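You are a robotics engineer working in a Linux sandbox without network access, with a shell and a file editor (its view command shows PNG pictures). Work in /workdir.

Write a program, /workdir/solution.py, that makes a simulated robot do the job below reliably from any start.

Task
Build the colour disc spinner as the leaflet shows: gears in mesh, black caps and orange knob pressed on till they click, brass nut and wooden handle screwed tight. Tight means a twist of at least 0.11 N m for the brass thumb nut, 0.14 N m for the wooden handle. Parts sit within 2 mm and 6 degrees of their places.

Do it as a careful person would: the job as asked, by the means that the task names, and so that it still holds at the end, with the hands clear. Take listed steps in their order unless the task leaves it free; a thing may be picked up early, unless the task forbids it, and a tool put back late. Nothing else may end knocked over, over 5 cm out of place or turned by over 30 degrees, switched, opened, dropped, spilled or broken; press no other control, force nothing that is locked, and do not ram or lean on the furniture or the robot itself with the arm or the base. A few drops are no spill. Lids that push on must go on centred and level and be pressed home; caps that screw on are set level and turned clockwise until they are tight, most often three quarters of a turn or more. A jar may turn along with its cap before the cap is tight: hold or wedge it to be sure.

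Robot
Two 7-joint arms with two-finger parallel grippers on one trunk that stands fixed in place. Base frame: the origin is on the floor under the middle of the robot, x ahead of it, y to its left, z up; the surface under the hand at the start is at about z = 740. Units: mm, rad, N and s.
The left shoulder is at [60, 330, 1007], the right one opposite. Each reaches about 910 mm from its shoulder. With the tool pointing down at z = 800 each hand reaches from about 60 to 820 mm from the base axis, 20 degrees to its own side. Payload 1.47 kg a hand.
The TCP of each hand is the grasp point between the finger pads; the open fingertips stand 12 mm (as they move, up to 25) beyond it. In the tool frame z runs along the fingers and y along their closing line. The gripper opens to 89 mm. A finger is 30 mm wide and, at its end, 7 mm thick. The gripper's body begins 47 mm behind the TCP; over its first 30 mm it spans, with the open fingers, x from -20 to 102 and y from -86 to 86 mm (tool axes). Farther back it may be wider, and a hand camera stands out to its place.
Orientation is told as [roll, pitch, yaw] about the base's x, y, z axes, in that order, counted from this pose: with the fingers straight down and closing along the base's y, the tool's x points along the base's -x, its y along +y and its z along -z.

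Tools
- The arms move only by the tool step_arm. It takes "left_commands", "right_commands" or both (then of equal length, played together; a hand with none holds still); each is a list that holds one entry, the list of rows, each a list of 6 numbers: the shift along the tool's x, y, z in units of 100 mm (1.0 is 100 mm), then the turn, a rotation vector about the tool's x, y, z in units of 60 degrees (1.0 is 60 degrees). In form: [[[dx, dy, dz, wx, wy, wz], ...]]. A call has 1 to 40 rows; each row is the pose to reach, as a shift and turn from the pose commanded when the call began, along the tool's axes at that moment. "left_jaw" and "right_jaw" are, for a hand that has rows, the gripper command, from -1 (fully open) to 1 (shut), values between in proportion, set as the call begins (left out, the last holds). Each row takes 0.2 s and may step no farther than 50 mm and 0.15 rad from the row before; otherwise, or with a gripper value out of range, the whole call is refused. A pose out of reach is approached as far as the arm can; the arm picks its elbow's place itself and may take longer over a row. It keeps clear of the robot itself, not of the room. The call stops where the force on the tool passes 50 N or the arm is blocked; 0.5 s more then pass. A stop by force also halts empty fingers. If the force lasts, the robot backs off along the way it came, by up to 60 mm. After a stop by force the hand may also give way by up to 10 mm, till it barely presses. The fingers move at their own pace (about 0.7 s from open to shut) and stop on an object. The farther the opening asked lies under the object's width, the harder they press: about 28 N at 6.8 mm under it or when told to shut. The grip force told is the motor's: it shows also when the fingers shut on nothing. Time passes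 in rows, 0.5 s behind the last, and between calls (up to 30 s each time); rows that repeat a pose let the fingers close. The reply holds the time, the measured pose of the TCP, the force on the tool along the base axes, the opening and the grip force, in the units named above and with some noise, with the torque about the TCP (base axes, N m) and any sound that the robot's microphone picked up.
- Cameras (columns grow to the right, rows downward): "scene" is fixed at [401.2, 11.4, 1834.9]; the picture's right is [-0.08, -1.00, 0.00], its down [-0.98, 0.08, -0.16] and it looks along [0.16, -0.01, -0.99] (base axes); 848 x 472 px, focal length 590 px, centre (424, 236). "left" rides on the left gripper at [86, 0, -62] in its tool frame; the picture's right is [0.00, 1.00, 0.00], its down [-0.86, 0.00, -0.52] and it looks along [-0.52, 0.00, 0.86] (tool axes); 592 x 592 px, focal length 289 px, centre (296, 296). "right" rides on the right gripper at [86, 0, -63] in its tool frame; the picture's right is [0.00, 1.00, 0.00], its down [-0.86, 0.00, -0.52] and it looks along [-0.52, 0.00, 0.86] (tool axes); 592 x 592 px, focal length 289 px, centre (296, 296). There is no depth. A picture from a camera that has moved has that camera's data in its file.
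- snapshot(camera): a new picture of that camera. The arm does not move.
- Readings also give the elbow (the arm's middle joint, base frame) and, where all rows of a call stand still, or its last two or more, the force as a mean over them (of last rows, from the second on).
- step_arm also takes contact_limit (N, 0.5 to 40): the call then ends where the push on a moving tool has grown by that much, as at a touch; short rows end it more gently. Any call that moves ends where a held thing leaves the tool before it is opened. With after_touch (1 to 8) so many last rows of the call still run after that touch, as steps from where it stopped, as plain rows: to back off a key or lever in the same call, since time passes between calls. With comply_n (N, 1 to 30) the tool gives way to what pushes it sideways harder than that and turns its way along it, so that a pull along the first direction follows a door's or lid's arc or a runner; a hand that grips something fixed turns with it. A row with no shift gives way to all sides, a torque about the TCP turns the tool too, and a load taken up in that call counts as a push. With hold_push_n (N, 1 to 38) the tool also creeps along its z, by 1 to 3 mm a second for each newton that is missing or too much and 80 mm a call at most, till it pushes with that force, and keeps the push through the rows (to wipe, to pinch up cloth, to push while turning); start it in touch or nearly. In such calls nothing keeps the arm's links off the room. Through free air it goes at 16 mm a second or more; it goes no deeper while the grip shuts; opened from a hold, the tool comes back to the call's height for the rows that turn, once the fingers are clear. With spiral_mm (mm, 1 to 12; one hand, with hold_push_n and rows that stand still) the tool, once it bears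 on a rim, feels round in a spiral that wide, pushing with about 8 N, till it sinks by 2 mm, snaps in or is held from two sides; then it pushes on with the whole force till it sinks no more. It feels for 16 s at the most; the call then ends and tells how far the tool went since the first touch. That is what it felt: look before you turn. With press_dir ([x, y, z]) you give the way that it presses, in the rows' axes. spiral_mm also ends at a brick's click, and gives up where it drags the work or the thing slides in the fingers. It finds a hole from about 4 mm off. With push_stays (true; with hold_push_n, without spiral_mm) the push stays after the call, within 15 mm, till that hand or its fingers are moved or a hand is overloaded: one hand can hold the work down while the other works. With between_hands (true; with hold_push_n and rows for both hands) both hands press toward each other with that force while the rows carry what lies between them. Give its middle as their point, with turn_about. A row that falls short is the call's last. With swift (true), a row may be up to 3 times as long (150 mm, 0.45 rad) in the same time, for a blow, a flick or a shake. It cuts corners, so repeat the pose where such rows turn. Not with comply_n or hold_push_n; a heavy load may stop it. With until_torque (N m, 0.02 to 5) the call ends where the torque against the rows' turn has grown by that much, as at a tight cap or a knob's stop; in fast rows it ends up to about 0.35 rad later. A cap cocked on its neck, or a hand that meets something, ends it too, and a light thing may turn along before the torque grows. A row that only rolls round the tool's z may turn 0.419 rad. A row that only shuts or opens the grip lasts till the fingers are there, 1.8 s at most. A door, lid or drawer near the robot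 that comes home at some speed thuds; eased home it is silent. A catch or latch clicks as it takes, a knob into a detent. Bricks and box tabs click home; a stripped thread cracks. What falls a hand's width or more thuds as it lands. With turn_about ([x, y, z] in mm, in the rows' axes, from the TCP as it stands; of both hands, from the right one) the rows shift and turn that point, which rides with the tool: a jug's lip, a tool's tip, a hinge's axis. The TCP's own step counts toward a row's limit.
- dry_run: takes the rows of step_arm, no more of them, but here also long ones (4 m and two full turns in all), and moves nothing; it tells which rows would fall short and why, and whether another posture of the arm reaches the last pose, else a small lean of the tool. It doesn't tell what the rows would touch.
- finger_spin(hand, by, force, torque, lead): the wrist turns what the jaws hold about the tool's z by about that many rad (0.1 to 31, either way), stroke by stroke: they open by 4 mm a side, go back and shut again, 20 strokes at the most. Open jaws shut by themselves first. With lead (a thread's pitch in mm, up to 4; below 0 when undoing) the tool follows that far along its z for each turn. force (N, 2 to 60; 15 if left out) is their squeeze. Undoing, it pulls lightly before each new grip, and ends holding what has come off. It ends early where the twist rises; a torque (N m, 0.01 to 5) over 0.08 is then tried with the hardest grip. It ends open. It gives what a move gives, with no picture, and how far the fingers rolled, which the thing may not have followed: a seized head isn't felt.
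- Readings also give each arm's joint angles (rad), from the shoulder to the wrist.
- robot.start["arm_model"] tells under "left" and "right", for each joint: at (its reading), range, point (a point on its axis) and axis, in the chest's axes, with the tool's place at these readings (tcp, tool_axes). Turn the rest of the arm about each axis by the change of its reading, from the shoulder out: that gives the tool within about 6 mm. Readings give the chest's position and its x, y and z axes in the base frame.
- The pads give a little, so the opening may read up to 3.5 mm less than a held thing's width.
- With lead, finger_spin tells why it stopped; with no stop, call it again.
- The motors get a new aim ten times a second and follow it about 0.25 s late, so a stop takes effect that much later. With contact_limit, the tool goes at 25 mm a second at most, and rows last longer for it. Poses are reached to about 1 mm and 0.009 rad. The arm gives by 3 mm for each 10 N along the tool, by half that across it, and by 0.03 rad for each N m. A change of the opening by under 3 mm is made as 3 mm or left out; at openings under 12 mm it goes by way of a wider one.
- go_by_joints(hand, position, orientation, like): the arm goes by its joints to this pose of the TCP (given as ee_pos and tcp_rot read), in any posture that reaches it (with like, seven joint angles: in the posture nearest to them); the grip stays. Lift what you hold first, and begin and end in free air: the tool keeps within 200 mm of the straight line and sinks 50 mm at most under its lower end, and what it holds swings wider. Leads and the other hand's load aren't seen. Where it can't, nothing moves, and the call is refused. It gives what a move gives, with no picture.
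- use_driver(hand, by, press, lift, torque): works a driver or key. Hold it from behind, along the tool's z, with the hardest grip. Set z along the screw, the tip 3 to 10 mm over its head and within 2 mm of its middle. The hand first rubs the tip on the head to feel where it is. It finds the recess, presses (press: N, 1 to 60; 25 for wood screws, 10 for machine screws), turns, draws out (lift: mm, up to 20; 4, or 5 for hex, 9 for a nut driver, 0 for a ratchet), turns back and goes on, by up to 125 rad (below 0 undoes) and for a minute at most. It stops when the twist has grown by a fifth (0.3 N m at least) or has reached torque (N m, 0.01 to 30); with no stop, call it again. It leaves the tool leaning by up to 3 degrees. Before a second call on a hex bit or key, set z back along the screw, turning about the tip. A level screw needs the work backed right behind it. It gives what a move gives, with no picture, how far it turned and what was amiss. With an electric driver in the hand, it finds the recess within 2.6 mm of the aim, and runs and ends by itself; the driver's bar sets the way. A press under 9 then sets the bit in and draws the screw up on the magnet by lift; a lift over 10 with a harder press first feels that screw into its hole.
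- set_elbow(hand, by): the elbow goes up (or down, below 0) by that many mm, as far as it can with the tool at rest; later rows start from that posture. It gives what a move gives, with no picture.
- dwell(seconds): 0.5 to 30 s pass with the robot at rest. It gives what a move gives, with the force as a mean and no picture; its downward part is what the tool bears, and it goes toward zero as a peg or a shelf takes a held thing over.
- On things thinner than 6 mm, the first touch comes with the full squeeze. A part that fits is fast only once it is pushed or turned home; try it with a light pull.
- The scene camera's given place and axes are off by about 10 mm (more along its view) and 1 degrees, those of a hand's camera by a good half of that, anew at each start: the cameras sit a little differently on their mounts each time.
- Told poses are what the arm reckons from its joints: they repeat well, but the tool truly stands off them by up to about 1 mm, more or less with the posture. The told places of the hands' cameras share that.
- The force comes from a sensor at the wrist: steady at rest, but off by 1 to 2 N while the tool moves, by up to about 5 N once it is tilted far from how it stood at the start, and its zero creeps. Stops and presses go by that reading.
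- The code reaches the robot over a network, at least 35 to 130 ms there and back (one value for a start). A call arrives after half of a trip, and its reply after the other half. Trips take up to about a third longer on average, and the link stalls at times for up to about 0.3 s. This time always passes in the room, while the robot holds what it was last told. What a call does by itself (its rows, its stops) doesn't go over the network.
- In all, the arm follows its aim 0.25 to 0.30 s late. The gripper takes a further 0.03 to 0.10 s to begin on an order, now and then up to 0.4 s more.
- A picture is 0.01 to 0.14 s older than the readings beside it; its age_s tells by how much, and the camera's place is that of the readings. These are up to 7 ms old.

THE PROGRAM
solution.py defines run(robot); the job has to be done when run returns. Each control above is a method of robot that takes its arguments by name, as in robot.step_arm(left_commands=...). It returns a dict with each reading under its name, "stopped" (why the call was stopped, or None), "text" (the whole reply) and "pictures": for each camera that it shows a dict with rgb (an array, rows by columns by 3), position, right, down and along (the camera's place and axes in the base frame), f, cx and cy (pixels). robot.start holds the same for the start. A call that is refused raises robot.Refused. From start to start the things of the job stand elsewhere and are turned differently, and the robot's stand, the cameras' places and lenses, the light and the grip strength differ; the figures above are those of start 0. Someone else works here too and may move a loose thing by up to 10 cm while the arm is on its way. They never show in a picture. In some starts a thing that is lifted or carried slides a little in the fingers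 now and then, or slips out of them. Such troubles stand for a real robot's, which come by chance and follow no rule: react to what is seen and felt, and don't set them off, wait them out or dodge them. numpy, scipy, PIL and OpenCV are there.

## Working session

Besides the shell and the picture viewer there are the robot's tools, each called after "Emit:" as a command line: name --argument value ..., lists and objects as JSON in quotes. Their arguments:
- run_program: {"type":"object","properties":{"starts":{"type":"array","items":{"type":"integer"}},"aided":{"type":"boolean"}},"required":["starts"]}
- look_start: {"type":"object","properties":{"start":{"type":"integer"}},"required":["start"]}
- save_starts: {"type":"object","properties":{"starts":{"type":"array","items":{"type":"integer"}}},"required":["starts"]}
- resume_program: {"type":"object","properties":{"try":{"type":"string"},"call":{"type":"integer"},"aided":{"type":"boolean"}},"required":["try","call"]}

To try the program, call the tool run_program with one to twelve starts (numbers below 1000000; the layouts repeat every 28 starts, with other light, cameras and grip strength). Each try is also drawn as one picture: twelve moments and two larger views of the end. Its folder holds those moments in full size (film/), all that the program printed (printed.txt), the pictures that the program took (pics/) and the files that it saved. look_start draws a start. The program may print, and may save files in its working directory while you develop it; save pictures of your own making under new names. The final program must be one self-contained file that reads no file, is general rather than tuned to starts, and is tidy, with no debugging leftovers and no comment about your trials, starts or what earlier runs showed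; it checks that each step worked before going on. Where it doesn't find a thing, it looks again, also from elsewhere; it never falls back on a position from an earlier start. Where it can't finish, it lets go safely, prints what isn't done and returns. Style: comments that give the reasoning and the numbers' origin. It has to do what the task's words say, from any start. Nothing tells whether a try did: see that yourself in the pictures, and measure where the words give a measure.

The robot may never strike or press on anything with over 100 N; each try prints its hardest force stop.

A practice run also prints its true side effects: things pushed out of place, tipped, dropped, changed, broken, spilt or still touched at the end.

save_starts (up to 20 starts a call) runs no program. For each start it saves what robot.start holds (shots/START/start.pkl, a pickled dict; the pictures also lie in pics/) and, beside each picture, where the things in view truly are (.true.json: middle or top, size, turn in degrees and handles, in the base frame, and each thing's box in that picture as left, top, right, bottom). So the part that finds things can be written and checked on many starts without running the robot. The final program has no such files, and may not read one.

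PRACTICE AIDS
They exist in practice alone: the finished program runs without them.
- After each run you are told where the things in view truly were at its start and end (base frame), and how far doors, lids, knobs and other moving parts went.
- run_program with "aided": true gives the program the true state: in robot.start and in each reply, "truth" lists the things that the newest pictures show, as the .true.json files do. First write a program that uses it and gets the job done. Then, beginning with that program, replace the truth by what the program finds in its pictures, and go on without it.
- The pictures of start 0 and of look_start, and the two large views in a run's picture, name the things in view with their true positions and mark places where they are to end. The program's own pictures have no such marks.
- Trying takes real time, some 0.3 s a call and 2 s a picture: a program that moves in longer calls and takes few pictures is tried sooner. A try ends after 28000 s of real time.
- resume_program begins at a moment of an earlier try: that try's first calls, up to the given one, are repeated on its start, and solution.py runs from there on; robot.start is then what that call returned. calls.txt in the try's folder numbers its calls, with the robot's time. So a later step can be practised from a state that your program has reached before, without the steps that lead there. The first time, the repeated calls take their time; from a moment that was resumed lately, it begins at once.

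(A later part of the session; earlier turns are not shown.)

Emit:
run_program --starts '[12,13,14,15,16,17,18,19,20,21,22,23]' --aided true

```text
start 12: the program ran to its end; ended at 35 s after 25 calls; force stops 0; side effects: none; picture: runs/007_start12/film.png
truly, at the start (base frame, mm): spinner base middle [593.0, -2.0, 793.0], turned 158.0 degrees; short white spacer middle [571.0, 159.0, 750.0], turned 2.0 degrees; short white spacer middle [611.0, 364.0, 761.0], turned -172.0 degrees; tall grey spacer middle [525.0, 264.0, 766.0], turned 20.0 degrees; yellow double gear middle [680.0, 228.0, 771.0], turned -90.0 degrees; green pinion middle [542.0, 399.0, 787.0], turned -122.0 degrees; red crank gear middle [734.0, 368.0, 767.0], turned 13.0 degrees; rainbow disc middle [697.0, -266.0, 763.0], turned -173.0 degrees; black axle cap middle [638.0, -117.0, 749.0], turned -179.0 degrees; black axle cap middle [600.0, -251.0, 763.0], turned -116.0 degrees; orange crank knob middle [716.0, -181.0, 764.0], turned -171.0 degrees; brass thumb nut middle [621.0, -376.0, 763.0], turned -50.0 degrees; wooden handle middle [698.0, -396.0, 769.0], turned 127.0 degrees; gear parts board middle [630.0, 288.0, 748.0], turned -90.0 degrees; disc parts board middle [630.0, -288.0, 748.0], turned -90.0 degrees; orange t-shirt middle [645.0, 555.0, 746.0], its own corners (two of the hem, then the upper outer ends) [[811.0, 679.0, 742.0], [478.0, 679.0, 742.0], [576.0, 576.0, 745.0], [713.0, 572.0, 745.0]], the middle of its top edge [645.0, 655.0, 746.0], 49% lying open
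truly, at the end (base frame, mm): spinner base middle [593.0, -2.0, 793.0], turned 158.0 degrees; short white spacer middle [571.0, 159.0, 750.0], turned 2.0 degrees; short white spacer middle [611.0, 364.0, 761.0], turned -172.0 degrees; tall grey spacer middle [525.0, 264.0, 766.0], turned 20.0 degrees; yellow double gear middle [680.0, 228.0, 771.0], turned -90.0 degrees; green pinion middle [542.0, 399.0, 787.0], turned -122.0 degrees; red crank gear middle [734.0, 368.0, 767.0], turned 13.0 degrees; rainbow disc middle [697.0, -266.0, 763.0], turned -173.0 degrees; black axle cap middle [638.0, -117.0, 749.0], turned -179.0 degrees; black axle cap middle [600.0, -251.0, 763.0], turned -116.0 degrees; orange crank knob middle [716.0, -181.0, 764.0], turned -171.0 degrees; brass thumb nut middle [621.0, -376.0, 763.0], turned -50.0 degrees; wooden handle middle [698.0, -396.0, 769.0], turned 127.0 degrees; blue cloth middle [611.0, -508.0, 766.0], its own corners [[733.0, -505.0, 745.0], [626.0, -545.0, 745.0], [490.0, -535.0, 764.0], [623.0, -515.0, 792.0]], 20% lying open; grey tray middle [635.0, -535.0, 752.0], turned -180.0 degrees; orange t-shirt middle [645.0, 555.0, 746.0], its own corners (two of the hem, then the upper outer ends) [[811.0, 679.0, 742.0], [478.0, 679.0, 742.0], [576.0, 576.0, 745.0], [713.0, 572.0, 745.0]], the middle of its top edge [645.0, 655.0, 746.0], 49% lying open
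52.917807817459106

start 13: the program ran to its end; ended at 39 s after 25 calls; force stops 0; side effects: none; picture: runs/007_start13/film.png
truly, at the start (base frame, mm): spinner base middle [622.0, 86.0, 793.0], turned 11.0 degrees; short white spacer middle [616.0, 346.0, 761.0], turned 22.0 degrees; short white spacer middle [556.0, 327.0, 750.0], turned 89.0 degrees; tall grey spacer middle [593.0, 391.0, 766.0], turned 91.0 degrees; yellow double gear middle [728.0, 281.0, 771.0], turned -91.0 degrees; green pinion middle [618.0, 267.0, 787.0], turned -91.0 degrees; red crank gear middle [751.0, 393.0, 767.0], turned -1.0 degrees; rainbow disc middle [709.0, -173.0, 763.0], turned 4.0 degrees; black axle cap middle [606.0, -149.0, 763.0], turned 45.0 degrees; black axle cap middle [581.0, -190.0, 763.0], turned 178.0 degrees; orange crank knob middle [794.0, -282.0, 764.0], turned -155.0 degrees; brass thumb nut middle [614.0, -300.0, 763.0], turned -61.0 degrees; wooden handle middle [677.0, -269.0, 769.0], turned -14.0 degrees; disc parts board middle [685.0, -198.0, 748.0], turned -87.0 degrees; gear parts board middle [678.0, 341.0, 748.0], turned -91.0 degrees
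truly, at the end (base frame, mm): spinner base middle [622.0, 86.0, 793.0], turned 11.0 degrees; short white spacer middle [616.0, 346.0, 761.0], turned 22.0 degrees; short white spacer middle [556.0, 327.0, 750.0], turned 89.0 degrees; tall grey spacer middle [593.0, 391.0, 766.0], turned 91.0 degrees; yellow double gear middle [728.0, 281.0, 771.0], turned -91.0 degrees; green pinion middle [618.0, 267.0, 787.0], turned -91.0 degrees; red crank gear middle [751.0, 393.0, 767.0], turned -1.0 degrees; rainbow disc middle [709.0, -173.0, 763.0], turned 4.0 degrees; black axle cap middle [606.0, -149.0, 763.0], turned 45.0 degrees; black axle cap middle [581.0, -190.0, 763.0], turned 178.0 degrees; orange crank knob middle [794.0, -282.0, 764.0], turned -155.0 degrees; brass thumb nut middle [614.0, -300.0, 763.0], turned -61.0 degrees; wooden handle middle [677.0, -269.0, 769.0], turned -14.0 degrees; blue cloth middle [661.0, -458.0, 766.0], its own corners [[783.0, -455.0, 745.0], [675.0, -495.0, 745.0], [540.0, -485.0, 764.0], [673.0, -465.0, 792.0]], 20% lying open; grey tray middle [685.0, -485.0, 752.0], turned -180.0 degrees; gear parts board middle [678.0, 341.0, 748.0], turned -91.0 degrees
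46.61763381958008

start 14: the program ran to its end; ended at 37 s after 26 calls; force stops 0; side effects: none; picture: runs/007_start14/film.png
truly, at the start (base frame, mm): spinner base middle [611.0, 148.0, 793.0], turned -167.0 degrees; short white spacer middle [480.0, 457.0, 745.0], turned 110.0 degrees; short white spacer middle [668.0, 469.0, 761.0], turned 22.0 degrees; tall grey spacer middle [733.0, 428.0, 766.0], turned 115.0 degrees; yellow double gear middle [721.0, 342.0, 771.0], turned -161.0 degrees; green pinion middle [636.0, 291.0, 787.0], turned -171.0 degrees; red crank gear middle [591.0, 494.0, 767.0], turned -179.0 degrees; rainbow disc middle [673.0, -146.0, 763.0], turned -87.0 degrees; black axle cap middle [628.0, -245.0, 763.0], turned -107.0 degrees; black axle cap middle [685.0, -234.0, 763.0], turned 169.0 degrees; orange crank knob middle [656.0, -294.0, 764.0], turned 104.0 degrees; brass thumb nut middle [522.0, -81.0, 763.0], turned -73.0 degrees; wooden handle middle [701.0, -293.0, 769.0], turned -172.0 degrees; disc parts board middle [635.0, -188.0, 748.0], turned -87.0 degrees
truly, at the end (base frame, mm): spinner base middle [611.0, 148.0, 793.0], turned -167.0 degrees; short white spacer middle [480.0, 457.0, 745.0], turned 110.0 degrees; short white spacer middle [668.0, 469.0, 761.0], turned 22.0 degrees; tall grey spacer middle [733.0, 428.0, 766.0], turned 115.0 degrees; yellow double gear middle [721.0, 342.0, 771.0], turned -161.0 degrees; green pinion middle [636.0, 291.0, 787.0], turned -171.0 degrees; red crank gear middle [591.0, 494.0, 767.0], turned -179.0 degrees; rainbow disc middle [673.0, -146.0, 763.0], turned -87.0 degrees; black axle cap middle [628.0, -245.0, 763.0], turned -107.0 degrees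; black axle cap middle [685.0, -234.0, 763.0], turned 169.0 degrees; orange crank knob middle [656.0, -294.0, 764.0], turned 104.0 degrees; brass thumb nut middle [522.0, -81.0, 763.0], turned -73.0 degrees; wooden handle middle [701.0, -293.0, 769.0], turned -172.0 degrees; blue cloth middle [611.0, -408.0, 766.0], its own corners [[733.0, -405.0, 745.0], [625.0, -445.0, 745.0], [490.0, -435.0, 764.0], [623.0, -415.0, 792.0]], 20% lying open; gear parts board middle [630.0, 388.0, 748.0], turned -90.0 degrees; grey tray middle [635.0, -435.0, 752.0], turned -180.0 degrees
56.656983852386475

start 15: the program ran to its end; ended at 36 s after 25 calls; force stops 0; side effects: none; picture: runs/007_start15/film.png
truly, at the start (base frame, mm): spinner base middle [632.0, 71.0, 793.0], turned 4.0 degrees; short white spacer middle [579.0, 205.0, 761.0], turned -96.0 degrees; short white spacer middle [816.0, 364.0, 745.0], turned 169.0 degrees; tall grey spacer middle [556.0, 401.0, 750.0], turned -117.0 degrees; yellow double gear middle [722.0, 217.0, 771.0], turned -91.0 degrees; green pinion middle [607.0, 262.0, 787.0], turned 96.0 degrees; red crank gear middle [720.0, 332.0, 767.0], turned -91.0 degrees; rainbow disc middle [720.0, -248.0, 763.0], turned -90.0 degrees; black axle cap middle [661.0, -138.0, 749.0], turned 85.0 degrees; black axle cap middle [688.0, -343.0, 763.0], turned -179.0 degrees; orange crank knob middle [581.0, -318.0, 764.0], turned 95.0 degrees; brass thumb nut middle [773.0, -374.0, 763.0], turned -88.0 degrees; wooden handle middle [563.0, -138.0, 753.0], turned -65.0 degrees; disc parts board middle [680.0, -288.0, 748.0], turned -90.0 degrees; gear parts board middle [674.0, 278.0, 748.0], turned -91.0 degrees
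truly, at the end (base frame, mm): spinner base middle [632.0, 71.0, 793.0], turned 4.0 degrees; short white spacer middle [579.0, 205.0, 761.0], turned -96.0 degrees; short white spacer middle [816.0, 364.0, 745.0], turned 169.0 degrees; tall grey spacer middle [556.0, 401.0, 750.0], turned -117.0 degrees; yellow double gear middle [722.0, 217.0, 771.0], turned -91.0 degrees; green pinion middle [607.0, 262.0, 787.0], turned 96.0 degrees; red crank gear middle [720.0, 332.0, 767.0], turned -91.0 degrees; rainbow disc middle [720.0, -248.0, 763.0], turned -90.0 degrees; black axle cap middle [661.0, -138.0, 749.0], turned 85.0 degrees; black axle cap middle [688.0, -343.0, 763.0], turned -179.0 degrees; orange crank knob middle [581.0, -318.0, 764.0], turned 95.0 degrees; brass thumb nut middle [773.0, -374.0, 763.0], turned -88.0 degrees; wooden handle middle [563.0, -138.0, 753.0], turned -65.0 degrees; blue cloth middle [661.0, -508.0, 766.0], its own corners [[783.0, -505.0, 745.0], [676.0, -545.0, 745.0], [540.0, -535.0, 764.0], [673.0, -515.0, 792.0]], 20% lying open; grey tray middle [685.0, -535.0, 752.0], turned -180.0 degrees
45.746495962142944

start 16: the program ran to its end; ended at 42 s after 26 calls; force stops 0; side effects: none; picture: runs/007_start16/film.png
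truly, at the start (base frame, mm): spinner base middle [652.0, -148.0, 793.0], turned 171.0 degrees; short white spacer middle [642.0, 253.0, 761.0], turned -36.0 degrees; short white spacer middle [657.0, 161.0, 761.0], turned -54.0 degrees; tall grey spacer middle [588.0, 256.0, 766.0], turned 115.0 degrees; yellow double gear middle [746.0, 82.0, 771.0], turned 56.0 degrees; green pinion middle [589.0, 137.0, 787.0], turned 105.0 degrees; red crank gear middle [778.0, 245.0, 767.0], turned -173.0 degrees; rainbow disc middle [692.0, -321.0, 763.0], turned -95.0 degrees; black axle cap middle [813.0, -360.0, 749.0], turned -59.0 degrees; black axle cap middle [599.0, -277.0, 763.0], turned 99.0 degrees; orange crank knob middle [783.0, -399.0, 764.0], turned -131.0 degrees; brass thumb nut middle [645.0, -483.0, 763.0], turned 46.0 degrees; wooden handle middle [737.0, -434.0, 769.0], turned 9.0 degrees; gear parts board middle [684.0, 186.0, 748.0], turned -95.0 degrees; blue cloth middle [661.0, -608.0, 766.0], its own corners [[783.0, -605.0, 745.0], [676.0, -645.0, 745.0], [540.0, -635.0, 764.0], [673.0, -615.0, 792.0]], 20% lying open
truly, at the end (base frame, mm): spinner base middle [652.0, -148.0, 793.0], turned 171.0 degrees; short white spacer middle [642.0, 253.0, 761.0], turned -36.0 degrees; short white spacer middle [657.0, 161.0, 761.0], turned -54.0 degrees; tall grey spacer middle [588.0, 256.0, 766.0], turned 115.0 degrees; yellow double gear middle [746.0, 82.0, 771.0], turned 56.0 degrees; green pinion middle [589.0, 137.0, 787.0], turned 105.0 degrees; red crank gear middle [778.0, 245.0, 767.0], turned -173.0 degrees; rainbow disc middle [692.0, -321.0, 763.0], turned -95.0 degrees; black axle cap middle [813.0, -360.0, 749.0], turned -59.0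 degrees; black axle cap middle [599.0, -277.0, 763.0], turned 99.0 degrees; orange crank knob middle [783.0, -399.0, 764.0], turned -131.0 degrees; brass thumb nut middle [645.0, -483.0, 763.0], turned 46.0 degrees; wooden handle middle [737.0, -434.0, 769.0], turned 9.0 degrees; disc parts board middle [676.0, -385.0, 748.0], turned -87.0 degrees; blue cloth middle [661.0, -608.0, 766.0], its own corners [[783.0, -605.0, 745.0], [676.0, -645.0, 745.0], [540.0, -635.0, 764.0], [673.0, -615.0, 792.0]], 20% lying open; orange t-shirt middle [695.0, 455.0, 746.0], its own corners (two of the hem, then the upper outer ends) [[861.0, 579.0, 742.0], [528.0, 579.0, 742.0], [626.0, 476.0, 745.0], [763.0, 472.0, 745.0]], the middle of its top edge [695.0, 555.0, 746.0], 49% lying open
49.79109215736389

start 17: the program ran to its end; ended at 37 s after 25 calls; force stops 0; side effects: none; picture: runs/007_start17/film.png
truly, at the start (base frame, mm): spinner base middle [655.0, 84.0, 793.0], turned -160.0 degrees; short white spacer middle [653.0, 433.0, 761.0], turned -118.0 degrees; short white spacer middle [669.0, 383.0, 761.0], turned 99.0 degrees; tall grey spacer middle [628.0, 350.0, 766.0], turned -126.0 degrees; yellow double gear middle [715.0, 268.0, 771.0], turned 57.0 degrees; green pinion middle [599.0, 420.0, 787.0], turned -47.0 degrees; red crank gear middle [791.0, 410.0, 767.0], turned 125.0 degrees; rainbow disc middle [711.0, -189.0, 763.0], turned -85.0 degrees; black axle cap middle [757.0, -333.0, 763.0], turned 142.0 degrees; black axle cap middle [571.0, -201.0, 763.0], turned 122.0 degrees; orange crank knob middle [572.0, -268.0, 764.0], turned -29.0 degrees; brass thumb nut middle [620.0, -217.0, 763.0], turned 61.0 degrees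; wooden handle middle [668.0, -328.0, 769.0], turned 165.0 degrees; disc parts board middle [675.0, -232.0, 748.0], turned -85.0 degrees; gear parts board middle [693.0, 335.0, 748.0], turned -86.0 degrees
truly, at the end (base frame, mm): spinner base middle [655.0, 84.0, 793.0], turned -160.0 degrees; short white spacer middle [653.0, 433.0, 761.0], turned -118.0 degrees; short white spacer middle [669.0, 383.0, 761.0], turned 99.0 degrees; tall grey spacer middle [628.0, 350.0, 766.0], turned -126.0 degrees; yellow double gear middle [715.0, 268.0, 771.0], turned 57.0 degrees; green pinion middle [599.0, 420.0, 787.0], turned -47.0 degrees; red crank gear middle [791.0, 410.0, 767.0], turned 125.0 degrees; rainbow disc middle [711.0, -189.0, 763.0], turned -85.0 degrees; black axle cap middle [757.0, -333.0, 763.0], turned 142.0 degrees; black axle cap middle [571.0, -201.0, 763.0], turned 122.0 degrees; orange crank knob middle [572.0, -268.0, 764.0], turned -29.0 degrees; brass thumb nut middle [620.0, -217.0, 763.0], turned 61.0 degrees; wooden handle middle [668.0, -328.0, 769.0], turned 165.0 degrees; blue cloth middle [661.0, -459.0, 766.0], its own corners [[783.0, -455.0, 745.0], [675.0, -495.0, 745.0], [540.0, -485.0, 764.0], [673.0, -465.0, 792.0]], 20% lying open; grey tray middle [685.0, -485.0, 752.0], turned 180.0 degrees
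51.9102246761322

start 18: the program ran to its end; ended at 40 s after 26 calls; force stops 0; side effects: none; picture: runs/007_start18/film.png
truly, at the start (base frame, mm): spinner base middle [659.0, 50.0, 793.0], turned -114.0 degrees; short white spacer middle [582.0, 445.0, 761.0], turned -75.0 degrees; short white spacer middle [530.0, 371.0, 745.0], turned 152.0 degrees; tall grey spacer middle [653.0, 314.0, 766.0], turned -159.0 degrees; yellow double gear middle [730.0, 278.0, 771.0], turned -90.0 degrees; green pinion middle [506.0, 275.0, 756.0], turned 89.0 degrees; red crank gear middle [705.0, 423.0, 767.0], turned 113.0 degrees; rainbow disc middle [720.0, -198.0, 763.0], turned -90.0 degrees; black axle cap middle [584.0, -250.0, 763.0], turned -74.0 degrees; black axle cap middle [768.0, -327.0, 763.0], turned -146.0 degrees; orange crank knob middle [588.0, -207.0, 764.0], turned -23.0 degrees; brass thumb nut middle [600.0, -322.0, 763.0], turned 35.0 degrees; wooden handle middle [640.0, -200.0, 769.0], turned 150.0 degrees; disc parts board middle [680.0, -238.0, 748.0], turned -90.0 degrees
truly, at the end (base frame, mm): spinner base middle [659.0, 50.0, 793.0], turned -114.0 degrees; short white spacer middle [582.0, 445.0, 761.0], turned -75.0 degrees; short white spacer middle [530.0, 371.0, 745.0], turned 152.0 degrees; tall grey spacer middle [653.0, 314.0, 766.0], turned -159.0 degrees; yellow double gear middle [730.0, 278.0, 771.0], turned -90.0 degrees; green pinion middle [506.0, 275.0, 756.0], turned 89.0 degrees; red crank gear middle [705.0, 423.0, 767.0], turned 113.0 degrees; rainbow disc middle [720.0, -198.0, 763.0], turned -90.0 degrees; black axle cap middle [584.0, -250.0, 763.0], turned -74.0 degrees; black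 axle cap middle [768.0, -327.0, 763.0], turned -146.0 degrees; orange crank knob middle [588.0, -207.0, 764.0], turned -23.0 degrees; brass thumb nut middle [600.0, -322.0, 763.0], turned 35.0 degrees; wooden handle middle [640.0, -200.0, 769.0], turned 150.0 degrees; blue cloth middle [661.0, -459.0, 766.0], its own corners [[783.0, -455.0, 745.0], [675.0, -495.0, 745.0], [540.0, -485.0, 764.0], [673.0, -465.0, 792.0]], 20% lying open; grey tray middle [685.0, -485.0, 752.0], turned 180.0 degrees; gear parts board middle [680.0, 338.0, 748.0], turned -90.0 degrees
57.65976524353027

start 19: the program ran to its end; ended at 37 s after 25 calls; force stops 0; side effects: none; picture: runs/007_start19/film.png
truly, at the start (base frame, mm): spinner base middle [569.0, 12.0, 793.0], turned 173.0 degrees; short white spacer middle [556.0, 369.0, 750.0], turned 2.0 degrees; short white spacer middle [513.0, 300.0, 750.0], turned -81.0 degrees; tall grey spacer middle [593.0, 309.0, 766.0], turned 46.0 degrees; yellow double gear middle [680.0, 178.0, 771.0], turned -90.0 degrees; green pinion middle [527.0, 146.0, 787.0], turned 51.0 degrees; red crank gear middle [675.0, 293.0, 767.0], turned -90.0 degrees; rainbow disc middle [691.0, -334.0, 763.0], turned 101.0 degrees; black axle cap middle [596.0, -346.0, 763.0], turned -6.0 degrees; black axle cap middle [638.0, -205.0, 747.0], turned -8.0 degrees; orange crank knob middle [560.0, -288.0, 764.0], turned 176.0 degrees; brass thumb nut middle [635.0, -447.0, 763.0], turned 50.0 degrees; wooden handle middle [553.0, -449.0, 769.0], turned -80.0 degrees; disc parts board middle [637.0, -344.0, 748.0], turned -93.0 degrees; gear parts board middle [630.0, 238.0, 748.0], turned -90.0 degrees; blue cloth middle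 [611.0, -558.0, 766.0], its own corners [[733.0, -555.0, 745.0], [626.0, -595.0, 745.0], [490.0, -585.0, 764.0], [623.0, -565.0, 792.0]], 20% lying open
truly, at the end (base frame, mm): spinner base middle [569.0, 12.0, 793.0], turned 173.0 degrees; short white spacer middle [556.0, 369.0, 750.0], turned 2.0 degrees; short white spacer middle [513.0, 300.0, 750.0], turned -81.0 degrees; tall grey spacer middle [593.0, 309.0, 766.0], turned 46.0 degrees; yellow double gear middle [680.0, 178.0, 771.0], turned -90.0 degrees; green pinion middle [527.0, 146.0, 787.0], turned 51.0 degrees; red crank gear middle [675.0, 293.0, 767.0], turned -90.0 degrees; rainbow disc middle [691.0, -334.0, 763.0], turned 101.0 degrees; black axle cap middle [596.0, -346.0, 763.0], turned -6.0 degrees; black axle cap middle [638.0, -205.0, 747.0], turned -8.0 degrees; orange crank knob middle [560.0, -288.0, 764.0], turned 176.0 degrees; brass thumb nut middle [635.0, -447.0, 763.0], turned 50.0 degrees; wooden handle middle [553.0, -449.0, 769.0], turned -80.0 degrees; blue cloth middle [611.0, -558.0, 766.0], its own corners [[733.0, -555.0, 745.0], [626.0, -595.0, 745.0], [490.0, -585.0, 764.0], [623.0, -565.0, 792.0]], 20% lying open; orange t-shirt middle [645.0, 505.0, 746.0], its own corners (two of the hem, then the upper outer ends) [[811.0, 629.0, 742.0], [478.0, 629.0, 742.0], [576.0, 526.0, 745.0], [713.0, 522.0, 745.0]], the middle of its top edge [645.0, 605.0, 746.0], 49% lying open; disc parts board middle [637.0, -344.0, 748.0], turned -93.0 degrees
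51.198033571243286

start 20: the program ran to its end; ended at 36 s after 25 calls; force stops 0; side effects: none; picture: runs/007_start20/film.png
truly, at the start (base frame, mm): spinner base middle [549.0, -50.0, 793.0], turned -101.0 degrees; short white spacer middle [581.0, 379.0, 745.0], turned -144.0 degrees; short white spacer middle [484.0, 178.0, 745.0], turned -3.0 degrees; tall grey spacer middle [486.0, 333.0, 750.0], turned 72.0 degrees; yellow double gear middle [680.0, 178.0, 771.0], turned -90.0 degrees; green pinion middle [548.0, 247.0, 787.0], turned -70.0 degrees; red crank gear middle [664.0, 314.0, 767.0], turned -64.0 degrees; rainbow disc middle [707.0, -285.0, 763.0], turned -90.0 degrees; black axle cap middle [672.0, -376.0, 763.0], turned -162.0 degrees; black axle cap middle [609.0, -363.0, 763.0], turned 80.0 degrees; orange crank knob middle [476.0, -374.0, 748.0], turned -20.0 degrees; brass thumb nut middle [592.0, -440.0, 763.0], turned -50.0 degrees; wooden handle middle [724.0, -410.0, 769.0], turned 93.0 degrees; disc parts board middle [630.0, -338.0, 748.0], turned -90.0 degrees; blue cloth middle [611.0, -558.0, 766.0], its own corners [[733.0, -555.0, 745.0], [626.0, -595.0, 745.0], [490.0, -585.0, 764.0], [623.0, -565.0, 792.0]], 20% lying open; gear parts board middle [630.0, 238.0, 748.0], turned -90.0 degrees
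truly, at the end (base frame, mm): spinner base middle [549.0, -50.0, 793.0], turned -101.0 degrees; short white spacer middle [581.0, 379.0, 745.0], turned -144.0 degrees; short white spacer middle [484.0, 178.0, 745.0], turned -3.0 degrees; tall grey spacer middle [486.0, 333.0, 750.0], turned 72.0 degrees; yellow double gear middle [680.0, 178.0, 771.0], turned -90.0 degrees; green pinion middle [548.0, 247.0, 787.0], turned -70.0 degrees; red crank gear middle [664.0, 314.0, 767.0], turned -64.0 degrees; rainbow disc middle [707.0, -285.0, 763.0], turned -90.0 degrees; black axle cap middle [672.0, -376.0, 763.0], turned -162.0 degrees; black axle cap middle [609.0, -363.0, 763.0], turned 80.0 degrees; orange crank knob middle [476.0, -374.0, 748.0], turned -20.0 degrees; brass thumb nut middle [592.0, -440.0, 763.0], turned -50.0 degrees; wooden handle middle [724.0, -410.0, 769.0], turned 93.0 degrees; blue cloth middle [611.0, -558.0, 766.0], its own corners [[733.0, -555.0, 745.0], [626.0, -595.0, 745.0], [490.0, -585.0, 764.0], [623.0, -565.0, 792.0]], 20% lying open; disc parts board middle [630.0, -338.0, 748.0], turned -90.0 degrees; orange t-shirt middle [645.0, 505.0, 746.0], its own corners (two of the hem, then the upper outer ends) [[811.0, 629.0, 742.0], [478.0, 629.0, 742.0], [576.0, 526.0, 745.0], [713.0, 522.0, 745.0]], the middle of its top edge [645.0, 605.0, 746.0], 49% lying open
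50.31788897514343

start 21: the program ran to its end; ended at 39 s after 25 calls; force stops 0; side effects: none; picture: runs/007_start21/film.png
truly, at the start (base frame, mm): spinner base middle [544.0, -48.0, 793.0], turned -54.0 degrees; short white spacer middle [545.0, 340.0, 761.0], turned 85.0 degrees; short white spacer middle [526.0, 290.0, 761.0], turned -154.0 degrees; tall grey spacer middle [607.0, 382.0, 750.0], turned 16.0 degrees; yellow double gear middle [680.0, 178.0, 771.0], turned -90.0 degrees; green pinion middle [543.0, 154.0, 787.0], turned -22.0 degrees; red crank gear middle [715.0, 327.0, 767.0], turned 50.0 degrees; rainbow disc middle [707.0, -295.0, 763.0], turned -98.0 degrees; black axle cap middle [558.0, -404.0, 763.0], turned -64.0 degrees; black axle cap middle [620.0, -377.0, 763.0], turned -168.0 degrees; orange crank knob middle [540.0, -301.0, 764.0], turned -45.0 degrees; brass thumb nut middle [691.0, -419.0, 763.0], turned -165.0 degrees; wooden handle middle [847.0, -426.0, 753.0], turned 155.0 degrees; disc parts board middle [630.0, -338.0, 748.0], turned -90.0 degrees; gear parts board middle [630.0, 238.0, 748.0], turned -90.0 degrees
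truly, at the end (base frame, mm): spinner base middle [544.0, -48.0, 793.0], turned -54.0 degrees; short white spacer middle [545.0, 340.0, 761.0], turned 85.0 degrees; short white spacer middle [526.0, 290.0, 761.0], turned -154.0 degrees; tall grey spacer middle [607.0, 382.0, 750.0], turned 16.0 degrees; yellow double gear middle [680.0, 178.0, 771.0], turned -90.0 degrees; green pinion middle [543.0, 154.0, 787.0], turned -22.0 degrees; red crank gear middle [715.0, 327.0, 767.0], turned 50.0 degrees; rainbow disc middle [707.0, -295.0, 763.0], turned -98.0 degrees; wooden handle middle [847.0, -426.0, 753.0], turned 155.0 degrees; blue cloth middle [611.0, -558.0, 766.0], its own corners [[733.0, -555.0, 745.0], [626.0, -595.0, 745.0], [490.0, -585.0, 764.0], [623.0, -565.0, 792.0]], 20% lying open; disc parts board middle [630.0, -338.0, 748.0], turned -90.0 degrees; orange t-shirt middle [645.0, 505.0, 746.0], its own corners (two of the hem, then the upper outer ends) [[811.0, 629.0, 742.0], [478.0, 629.0, 742.0], [576.0, 526.0, 745.0], [713.0, 522.0, 745.0]], the middle of its top edge [645.0, 605.0, 746.0], 49% lying open; grey tray middle [635.0, -585.0, 752.0], turned -180.0 degrees; gear parts board middle [630.0, 238.0, 748.0], turned -90.0 degrees
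53.30531120300293

start 22: the program ran to its end; ended at 34 s after 25 calls; force stops 0; side effects: none; picture: runs/007_start22/film.png
truly, at the start (base frame, mm): spinner base middle [545.0, -72.0, 793.0], turned -156.0 degrees; short white spacer middle [522.0, 259.0, 761.0], turned 112.0 degrees; short white spacer middle [749.0, 179.0, 750.0], turned -78.0 degrees; tall grey spacer middle [540.0, 219.0, 766.0], turned -27.0 degrees; yellow double gear middle [680.0, 144.0, 771.0], turned -87.0 degrees; green pinion middle [571.0, 124.0, 787.0], turned -87.0 degrees; red crank gear middle [741.0, 272.0, 765.0], turned -89.0 degrees; rainbow disc middle [687.0, -317.0, 763.0], turned -97.0 degrees; black axle cap middle [731.0, -431.0, 763.0], turned -55.0 degrees; black axle cap middle [637.0, -457.0, 763.0], turned 128.0 degrees; orange crank knob middle [540.0, -316.0, 764.0], turned -139.0 degrees; brass thumb nut middle [530.0, -372.0, 763.0], turned -174.0 degrees; wooden handle middle [573.0, -438.0, 769.0], turned 154.0 degrees; gear parts board middle [627.0, 202.0, 748.0], turned -87.0 degrees; disc parts board middle [642.0, -351.0, 748.0], turned -97.0 degrees
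truly, at the end (base frame, mm): spinner base middle [545.0, -72.0, 793.0], turned -156.0 degrees; short white spacer middle [522.0, 259.0, 761.0], turned 112.0 degrees; short white spacer middle [749.0, 179.0, 750.0], turned -78.0 degrees; tall grey spacer middle [540.0, 219.0, 766.0], turned -27.0 degrees; yellow double gear middle [680.0, 144.0, 771.0], turned -87.0 degrees; green pinion middle [571.0, 124.0, 787.0], turned -87.0 degrees; red crank gear middle [741.0, 272.0, 765.0], turned -89.0 degrees; rainbow disc middle [687.0, -317.0, 763.0], turned -97.0 degrees; black axle cap middle [731.0, -431.0, 763.0], turned -55.0 degrees; black axle cap middle [637.0, -457.0, 763.0], turned 128.0 degrees; orange crank knob middle [540.0, -316.0, 764.0], turned -139.0 degrees; brass thumb nut middle [530.0, -372.0, 763.0], turned -174.0 degrees; wooden handle middle [573.0, -438.0, 769.0], turned 154.0 degrees; blue cloth middle [611.0, -608.0, 766.0], its own corners [[733.0, -605.0, 745.0], [626.0, -645.0, 745.0], [490.0, -635.0, 764.0], [623.0, -615.0, 792.0]], 20% lying open; orange t-shirt middle [645.0, 455.0, 746.0], its own corners (two of the hem, then the upper outer ends) [[811.0, 579.0, 742.0], [478.0, 579.0, 742.0], [576.0, 476.0, 745.0], [713.0, 472.0, 745.0]], the middle of its top edge [645.0, 555.0, 746.0], 49% lying open; disc parts board middle [642.0, -351.0, 748.0], turned -97.0 degrees
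52.74504518508911

start 23: the program ran to its end; ended at 38 s after 26 calls; force stops 0; side effects: none; picture: runs/007_start23/film.png
truly, at the start (base frame, mm): spinner base middle [670.0, -50.0, 793.0], turned -90.0 degrees; short white spacer middle [673.0, 306.0, 761.0], turned 172.0 degrees; short white spacer middle [605.0, 282.0, 750.0], turned 97.0 degrees; tall grey spacer middle [715.0, 197.0, 766.0], turned -84.0 degrees; yellow double gear middle [813.0, 148.0, 771.0], turned -110.0 degrees; green pinion middle [622.0, 181.0, 787.0], turned -68.0 degrees; red crank gear middle [829.0, 283.0, 767.0], turned 106.0 degrees; rainbow disc middle [770.0, -298.0, 763.0], turned -90.0 degrees; black axle cap middle [663.0, -328.0, 763.0], turned 140.0 degrees; black axle cap middle [625.0, -309.0, 763.0], turned -160.0 degrees; orange crank knob middle [782.0, -390.0, 764.0], turned -118.0 degrees; brass thumb nut middle [635.0, -224.0, 763.0], turned 180.0 degrees; wooden handle middle [587.0, -435.0, 753.0], turned -176.0 degrees; disc parts board middle [730.0, -338.0, 748.0], turned -90.0 degrees
truly, at the end (base frame, mm): spinner base middle [670.0, -50.0, 793.0], turned -90.0 degrees; short white spacer middle [673.0, 306.0, 761.0], turned 172.0 degrees; short white spacer middle [605.0, 282.0, 750.0], turned 97.0 degrees; tall grey spacer middle [715.0, 197.0, 766.0], turned -84.0 degrees; yellow double gear middle [813.0, 148.0, 771.0], turned -110.0 degrees; green pinion middle [622.0, 181.0, 787.0], turned -68.0 degrees; red crank gear middle [829.0, 283.0, 767.0], turned 106.0 degrees; rainbow disc middle [770.0, -298.0, 763.0], turned -90.0 degrees; black axle cap middle [663.0, -328.0, 763.0], turned 140.0 degrees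; black axle cap middle [625.0, -309.0, 763.0], turned -160.0 degrees; orange crank knob middle [782.0, -390.0, 764.0], turned -118.0 degrees; brass thumb nut middle [635.0, -224.0, 763.0], turned 180.0 degrees; wooden handle middle [587.0, -435.0, 753.0], turned -176.0 degrees
48.536540269851685
```

Emit:
run_program --starts '[24,25,26,27]' --aided true

```text
start 24: the program ran to its end; ended at 38 s after 25 calls; force stops 0; side effects: none; picture: runs/008_start24/film.png
truly, at the start (base frame, mm): spinner base middle [639.0, 168.0, 793.0], turned 1.0 degrees; short white spacer middle [799.0, 336.0, 750.0], turned 105.0 degrees; short white spacer middle [565.0, 348.0, 761.0], turned -89.0 degrees; tall grey spacer middle [610.0, 346.0, 766.0], turned 18.0 degrees; yellow double gear middle [693.0, 336.0, 771.0], turned 86.0 degrees; green pinion middle [606.0, 289.0, 787.0], turned 160.0 degrees; red crank gear middle [702.0, 455.0, 767.0], turned -81.0 degrees; rainbow disc middle [675.0, -74.0, 763.0], turned -170.0 degrees; black axle cap middle [696.0, -185.0, 763.0], turned 34.0 degrees; black axle cap middle [584.0, -128.0, 763.0], turned 88.0 degrees; orange crank knob middle [644.0, -177.0, 764.0], turned 64.0 degrees; brass thumb nut middle [704.0, -252.0, 763.0], turned -94.0 degrees; wooden handle middle [790.0, -190.0, 769.0], turned 118.0 degrees; disc parts board middle [683.0, -141.0, 748.0], turned -84.0 degrees; gear parts board middle [667.0, 394.0, 748.0], turned -81.0 degrees; blue cloth middle [661.0, -408.0, 766.0], its own corners [[783.0, -405.0, 745.0], [675.0, -445.0, 745.0], [540.0, -435.0, 764.0], [673.0, -415.0, 792.0]], 20% lying open
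truly, at the end (base frame, mm): spinner base middle [639.0, 168.0, 793.0], turned 1.0 degrees; short white spacer middle [799.0, 336.0, 750.0], turned 105.0 degrees; short white spacer middle [565.0, 348.0, 761.0], turned -89.0 degrees; tall grey spacer middle [610.0, 346.0, 766.0], turned 18.0 degrees; yellow double gear middle [693.0, 336.0, 771.0], turned 86.0 degrees; green pinion middle [606.0, 289.0, 787.0], turned 160.0 degrees; red crank gear middle [702.0, 455.0, 767.0], turned -81.0 degrees; rainbow disc middle [675.0, -74.0, 763.0], turned -170.0 degrees; black axle cap middle [696.0, -185.0, 763.0], turned 34.0 degrees; black axle cap middle [584.0, -128.0, 763.0], turned 88.0 degrees; orange crank knob middle [644.0, -177.0, 764.0], turned 64.0 degrees; brass thumb nut middle [704.0, -252.0, 763.0], turned -94.0 degrees; wooden handle middle [790.0, -190.0, 769.0], turned 118.0 degrees; blue cloth middle [661.0, -408.0, 766.0], its own corners [[783.0, -405.0, 745.0], [675.0, -445.0, 745.0], [540.0, -435.0, 764.0], [673.0, -415.0, 792.0]], 20% lying open; gear parts board middle [667.0, 394.0, 748.0], turned -81.0 degrees; grey tray middle [685.0, -435.0, 752.0], turned -180.0 degrees
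54.086153507232666

start 25: the program ran to its end; ended at 37 s after 25 calls; force stops 0; side effects: none; picture: runs/008_start25/film.png
truly, at the start (base frame, mm): spinner base middle [610.0, -48.0, 793.0], turned 20.0 degrees; short white spacer middle [633.0, 163.0, 761.0], turned 70.0 degrees; short white spacer middle [678.0, 158.0, 761.0], turned 127.0 degrees; tall grey spacer middle [654.0, 272.0, 766.0], turned -64.0 degrees; yellow double gear middle [744.0, 215.0, 771.0], turned 97.0 degrees; green pinion middle [516.0, 247.0, 756.0], turned -93.0 degrees; red crank gear middle [735.0, 321.0, 767.0], turned -87.0 degrees; rainbow disc middle [749.0, -249.0, 763.0], turned 1.0 degrees; black axle cap middle [487.0, -212.0, 749.0], turned -55.0 degrees; black axle cap middle [588.0, -376.0, 763.0], turned -110.0 degrees; orange crank knob middle [558.0, -302.0, 748.0], turned 14.0 degrees; brass thumb nut middle [582.0, -432.0, 763.0], turned -78.0 degrees; wooden handle middle [747.0, -384.0, 769.0], turned -117.0 degrees; gear parts board middle [693.0, 263.0, 748.0], turned -87.0 degrees; disc parts board middle [680.0, -338.0, 748.0], turned -90.0 degrees
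truly, at the end (base frame, mm): spinner base middle [610.0, -48.0, 793.0], turned 20.0 degrees; short white spacer middle [633.0, 163.0, 761.0], turned 70.0 degrees; short white spacer middle [678.0, 158.0, 761.0], turned 127.0 degrees; tall grey spacer middle [654.0, 272.0, 766.0], turned -64.0 degrees; yellow double gear middle [744.0, 215.0, 771.0], turned 97.0 degrees; green pinion middle [516.0, 247.0, 756.0], turned -93.0 degrees; red crank gear middle [735.0, 321.0, 767.0], turned -87.0 degrees; rainbow disc middle [749.0, -249.0, 763.0], turned 1.0 degrees; black axle cap middle [487.0, -212.0, 749.0], turned -55.0 degrees; black axle cap middle [588.0, -376.0, 763.0], turned -110.0 degrees; orange crank knob middle [558.0, -302.0, 748.0], turned 14.0 degrees; brass thumb nut middle [582.0, -432.0, 763.0], turned -78.0 degrees; wooden handle middle [747.0, -384.0, 769.0], turned -117.0 degrees; blue cloth middle [661.0, -558.0, 766.0], its own corners [[783.0, -555.0, 745.0], [676.0, -595.0, 745.0], [540.0, -585.0, 764.0], [673.0, -565.0, 792.0]], 20% lying open; disc parts board middle [680.0, -338.0, 748.0], turned -90.0 degrees; orange t-shirt middle [695.0, 505.0, 746.0], its own corners (two of the hem, then the upper outer ends) [[861.0, 629.0, 742.0], [528.0, 629.0, 742.0], [626.0, 526.0, 745.0], [763.0, 522.0, 745.0]], the middle of its top edge [695.0, 605.0, 746.0], 49% lying open
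53.51242280006409

start 26: the program ran to its end; ended at 42 s after 26 calls; force stops 0; side effects: none; picture: runs/008_start26/film.png
truly, at the start (base frame, mm): spinner base middle [630.0, -67.0, 793.0], turned -153.0 degrees; short white spacer middle [648.0, 239.0, 761.0], turned -94.0 degrees; short white spacer middle [667.0, 188.0, 761.0], turned 53.0 degrees; tall grey spacer middle [544.0, 269.0, 750.0], turned 120.0 degrees; yellow double gear middle [575.0, 208.0, 771.0], turned -85.0 degrees; green pinion middle [610.0, 125.0, 787.0], turned 122.0 degrees; red crank gear middle [762.0, 264.0, 767.0], turned -149.0 degrees; rainbow disc middle [702.0, -368.0, 763.0], turned 13.0 degrees; black axle cap middle [583.0, -373.0, 763.0], turned 150.0 degrees; black axle cap middle [690.0, -501.0, 763.0], turned 111.0 degrees; orange crank knob middle [584.0, -498.0, 764.0], turned -135.0 degrees; brass thumb nut middle [643.0, -487.0, 763.0], turned -100.0 degrees; wooden handle middle [579.0, -429.0, 769.0], turned -54.0 degrees; disc parts board middle [677.0, -388.0, 748.0], turned -85.0 degrees; blue cloth middle [661.0, -609.0, 766.0], its own corners [[783.0, -605.0, 745.0], [675.0, -645.0, 745.0], [540.0, -635.0, 764.0], [673.0, -615.0, 792.0]], 20% lying open; spinner leaflet middle [910.0, -138.0, 873.0], turned -90.0 degrees
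truly, at the end (base frame, mm): spinner base middle [630.0, -67.0, 793.0], turned -153.0 degrees; short white spacer middle [648.0, 239.0, 761.0], turned -94.0 degrees; short white spacer middle [667.0, 188.0, 761.0], turned 53.0 degrees; tall grey spacer middle [544.0, 269.0, 750.0], turned 120.0 degrees; yellow double gear middle [575.0, 208.0, 771.0], turned -85.0 degrees; green pinion middle [610.0, 125.0, 787.0], turned 122.0 degrees; red crank gear middle [762.0, 264.0, 767.0], turned -149.0 degrees; rainbow disc middle [702.0, -368.0, 763.0], turned 13.0 degrees; black axle cap middle [583.0, -373.0, 763.0], turned 150.0 degrees; black axle cap middle [690.0, -501.0, 763.0], turned 111.0 degrees; orange crank knob middle [584.0, -498.0, 764.0], turned -135.0 degrees; brass thumb nut middle [643.0, -487.0, 763.0], turned -100.0 degrees; wooden handle middle [579.0, -429.0, 769.0], turned -54.0 degrees; disc parts board middle [677.0, -388.0, 748.0], turned -85.0 degrees; blue cloth middle [661.0, -609.0, 766.0], its own corners [[783.0, -605.0, 745.0], [675.0, -645.0, 745.0], [540.0, -635.0, 764.0], [673.0, -615.0, 792.0]], 20% lying open; orange t-shirt middle [695.0, 455.0, 746.0], its own corners (two of the hem, then the upper outer ends) [[861.0, 579.0, 742.0], [529.0, 579.0, 742.0], [626.0, 476.0, 745.0], [764.0, 471.0, 745.0]], the middle of its top edge [695.0, 555.0, 746.0], 49% lying open
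57.56203746795654

start 27: the program ran to its end; ended at 40 s after 25 calls; force stops 0; side effects: none; picture: runs/008_start27/film.png
truly, at the start (base frame, mm): spinner base middle [581.0, 45.0, 793.0], turned -165.0 degrees; short white spacer middle [735.0, 263.0, 761.0], turned 78.0 degrees; short white spacer middle [514.0, 280.0, 750.0], turned -88.0 degrees; tall grey spacer middle [643.0, 336.0, 766.0], turned 148.0 degrees; yellow double gear middle [697.0, 195.0, 771.0], turned -179.0 degrees; green pinion middle [616.0, 470.0, 760.0], turned 179.0 degrees; red crank gear middle [736.0, 365.0, 767.0], turned -1.0 degrees; rainbow disc middle [670.0, -248.0, 763.0], turned -90.0 degrees; black axle cap middle [559.0, -231.0, 763.0], turned -103.0 degrees; black axle cap middle [588.0, -267.0, 763.0], turned 65.0 degrees; orange crank knob middle [640.0, -402.0, 764.0], turned 85.0 degrees; brass thumb nut middle [630.0, -160.0, 754.0], turned 72.0 degrees; wooden handle middle [537.0, -370.0, 769.0], turned 75.0 degrees; disc parts board middle [630.0, -288.0, 748.0], turned -90.0 degrees; gear parts board middle [637.0, 285.0, 748.0], turned -88.0 degrees
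truly, at the end (base frame, mm): spinner base middle [581.0, 45.0, 793.0], turned -165.0 degrees; short white spacer middle [735.0, 263.0, 761.0], turned 78.0 degrees; tall grey spacer middle [643.0, 336.0, 766.0], turned 148.0 degrees; yellow double gear middle [697.0, 195.0, 771.0], turned -179.0 degrees; green pinion middle [616.0, 470.0, 760.0], turned 179.0 degrees; red crank gear middle [736.0, 365.0, 767.0], turned -1.0 degrees; rainbow disc middle [670.0, -248.0, 763.0], turned -90.0 degrees; black axle cap middle [559.0, -231.0, 763.0], turned -103.0 degrees; black axle cap middle [588.0, -267.0, 763.0], turned 65.0 degrees; brass thumb nut middle [630.0, -160.0, 754.0], turned 72.0 degrees; blue cloth middle [611.0, -509.0, 766.0], its own corners [[733.0, -505.0, 745.0], [625.0, -545.0, 745.0], [490.0, -535.0, 764.0], [623.0, -515.0, 792.0]], 20% lying open; grey tray middle [635.0, -535.0, 752.0], turned 180.0 degrees; orange t-shirt middle [645.0, 555.0, 746.0], its own corners (two of the hem, then the upper outer ends) [[811.0, 679.0, 742.0], [479.0, 679.0, 742.0], [576.0, 576.0, 745.0], [714.0, 571.0, 745.0]], the middle of its top edge [645.0, 655.0, 746.0], 49% lying open; disc parts board middle [630.0, -288.0, 748.0], turned -90.0 degrees; gear parts board middle [637.0, 285.0, 748.0], turned -88.0 degrees
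54.98720145225525
```

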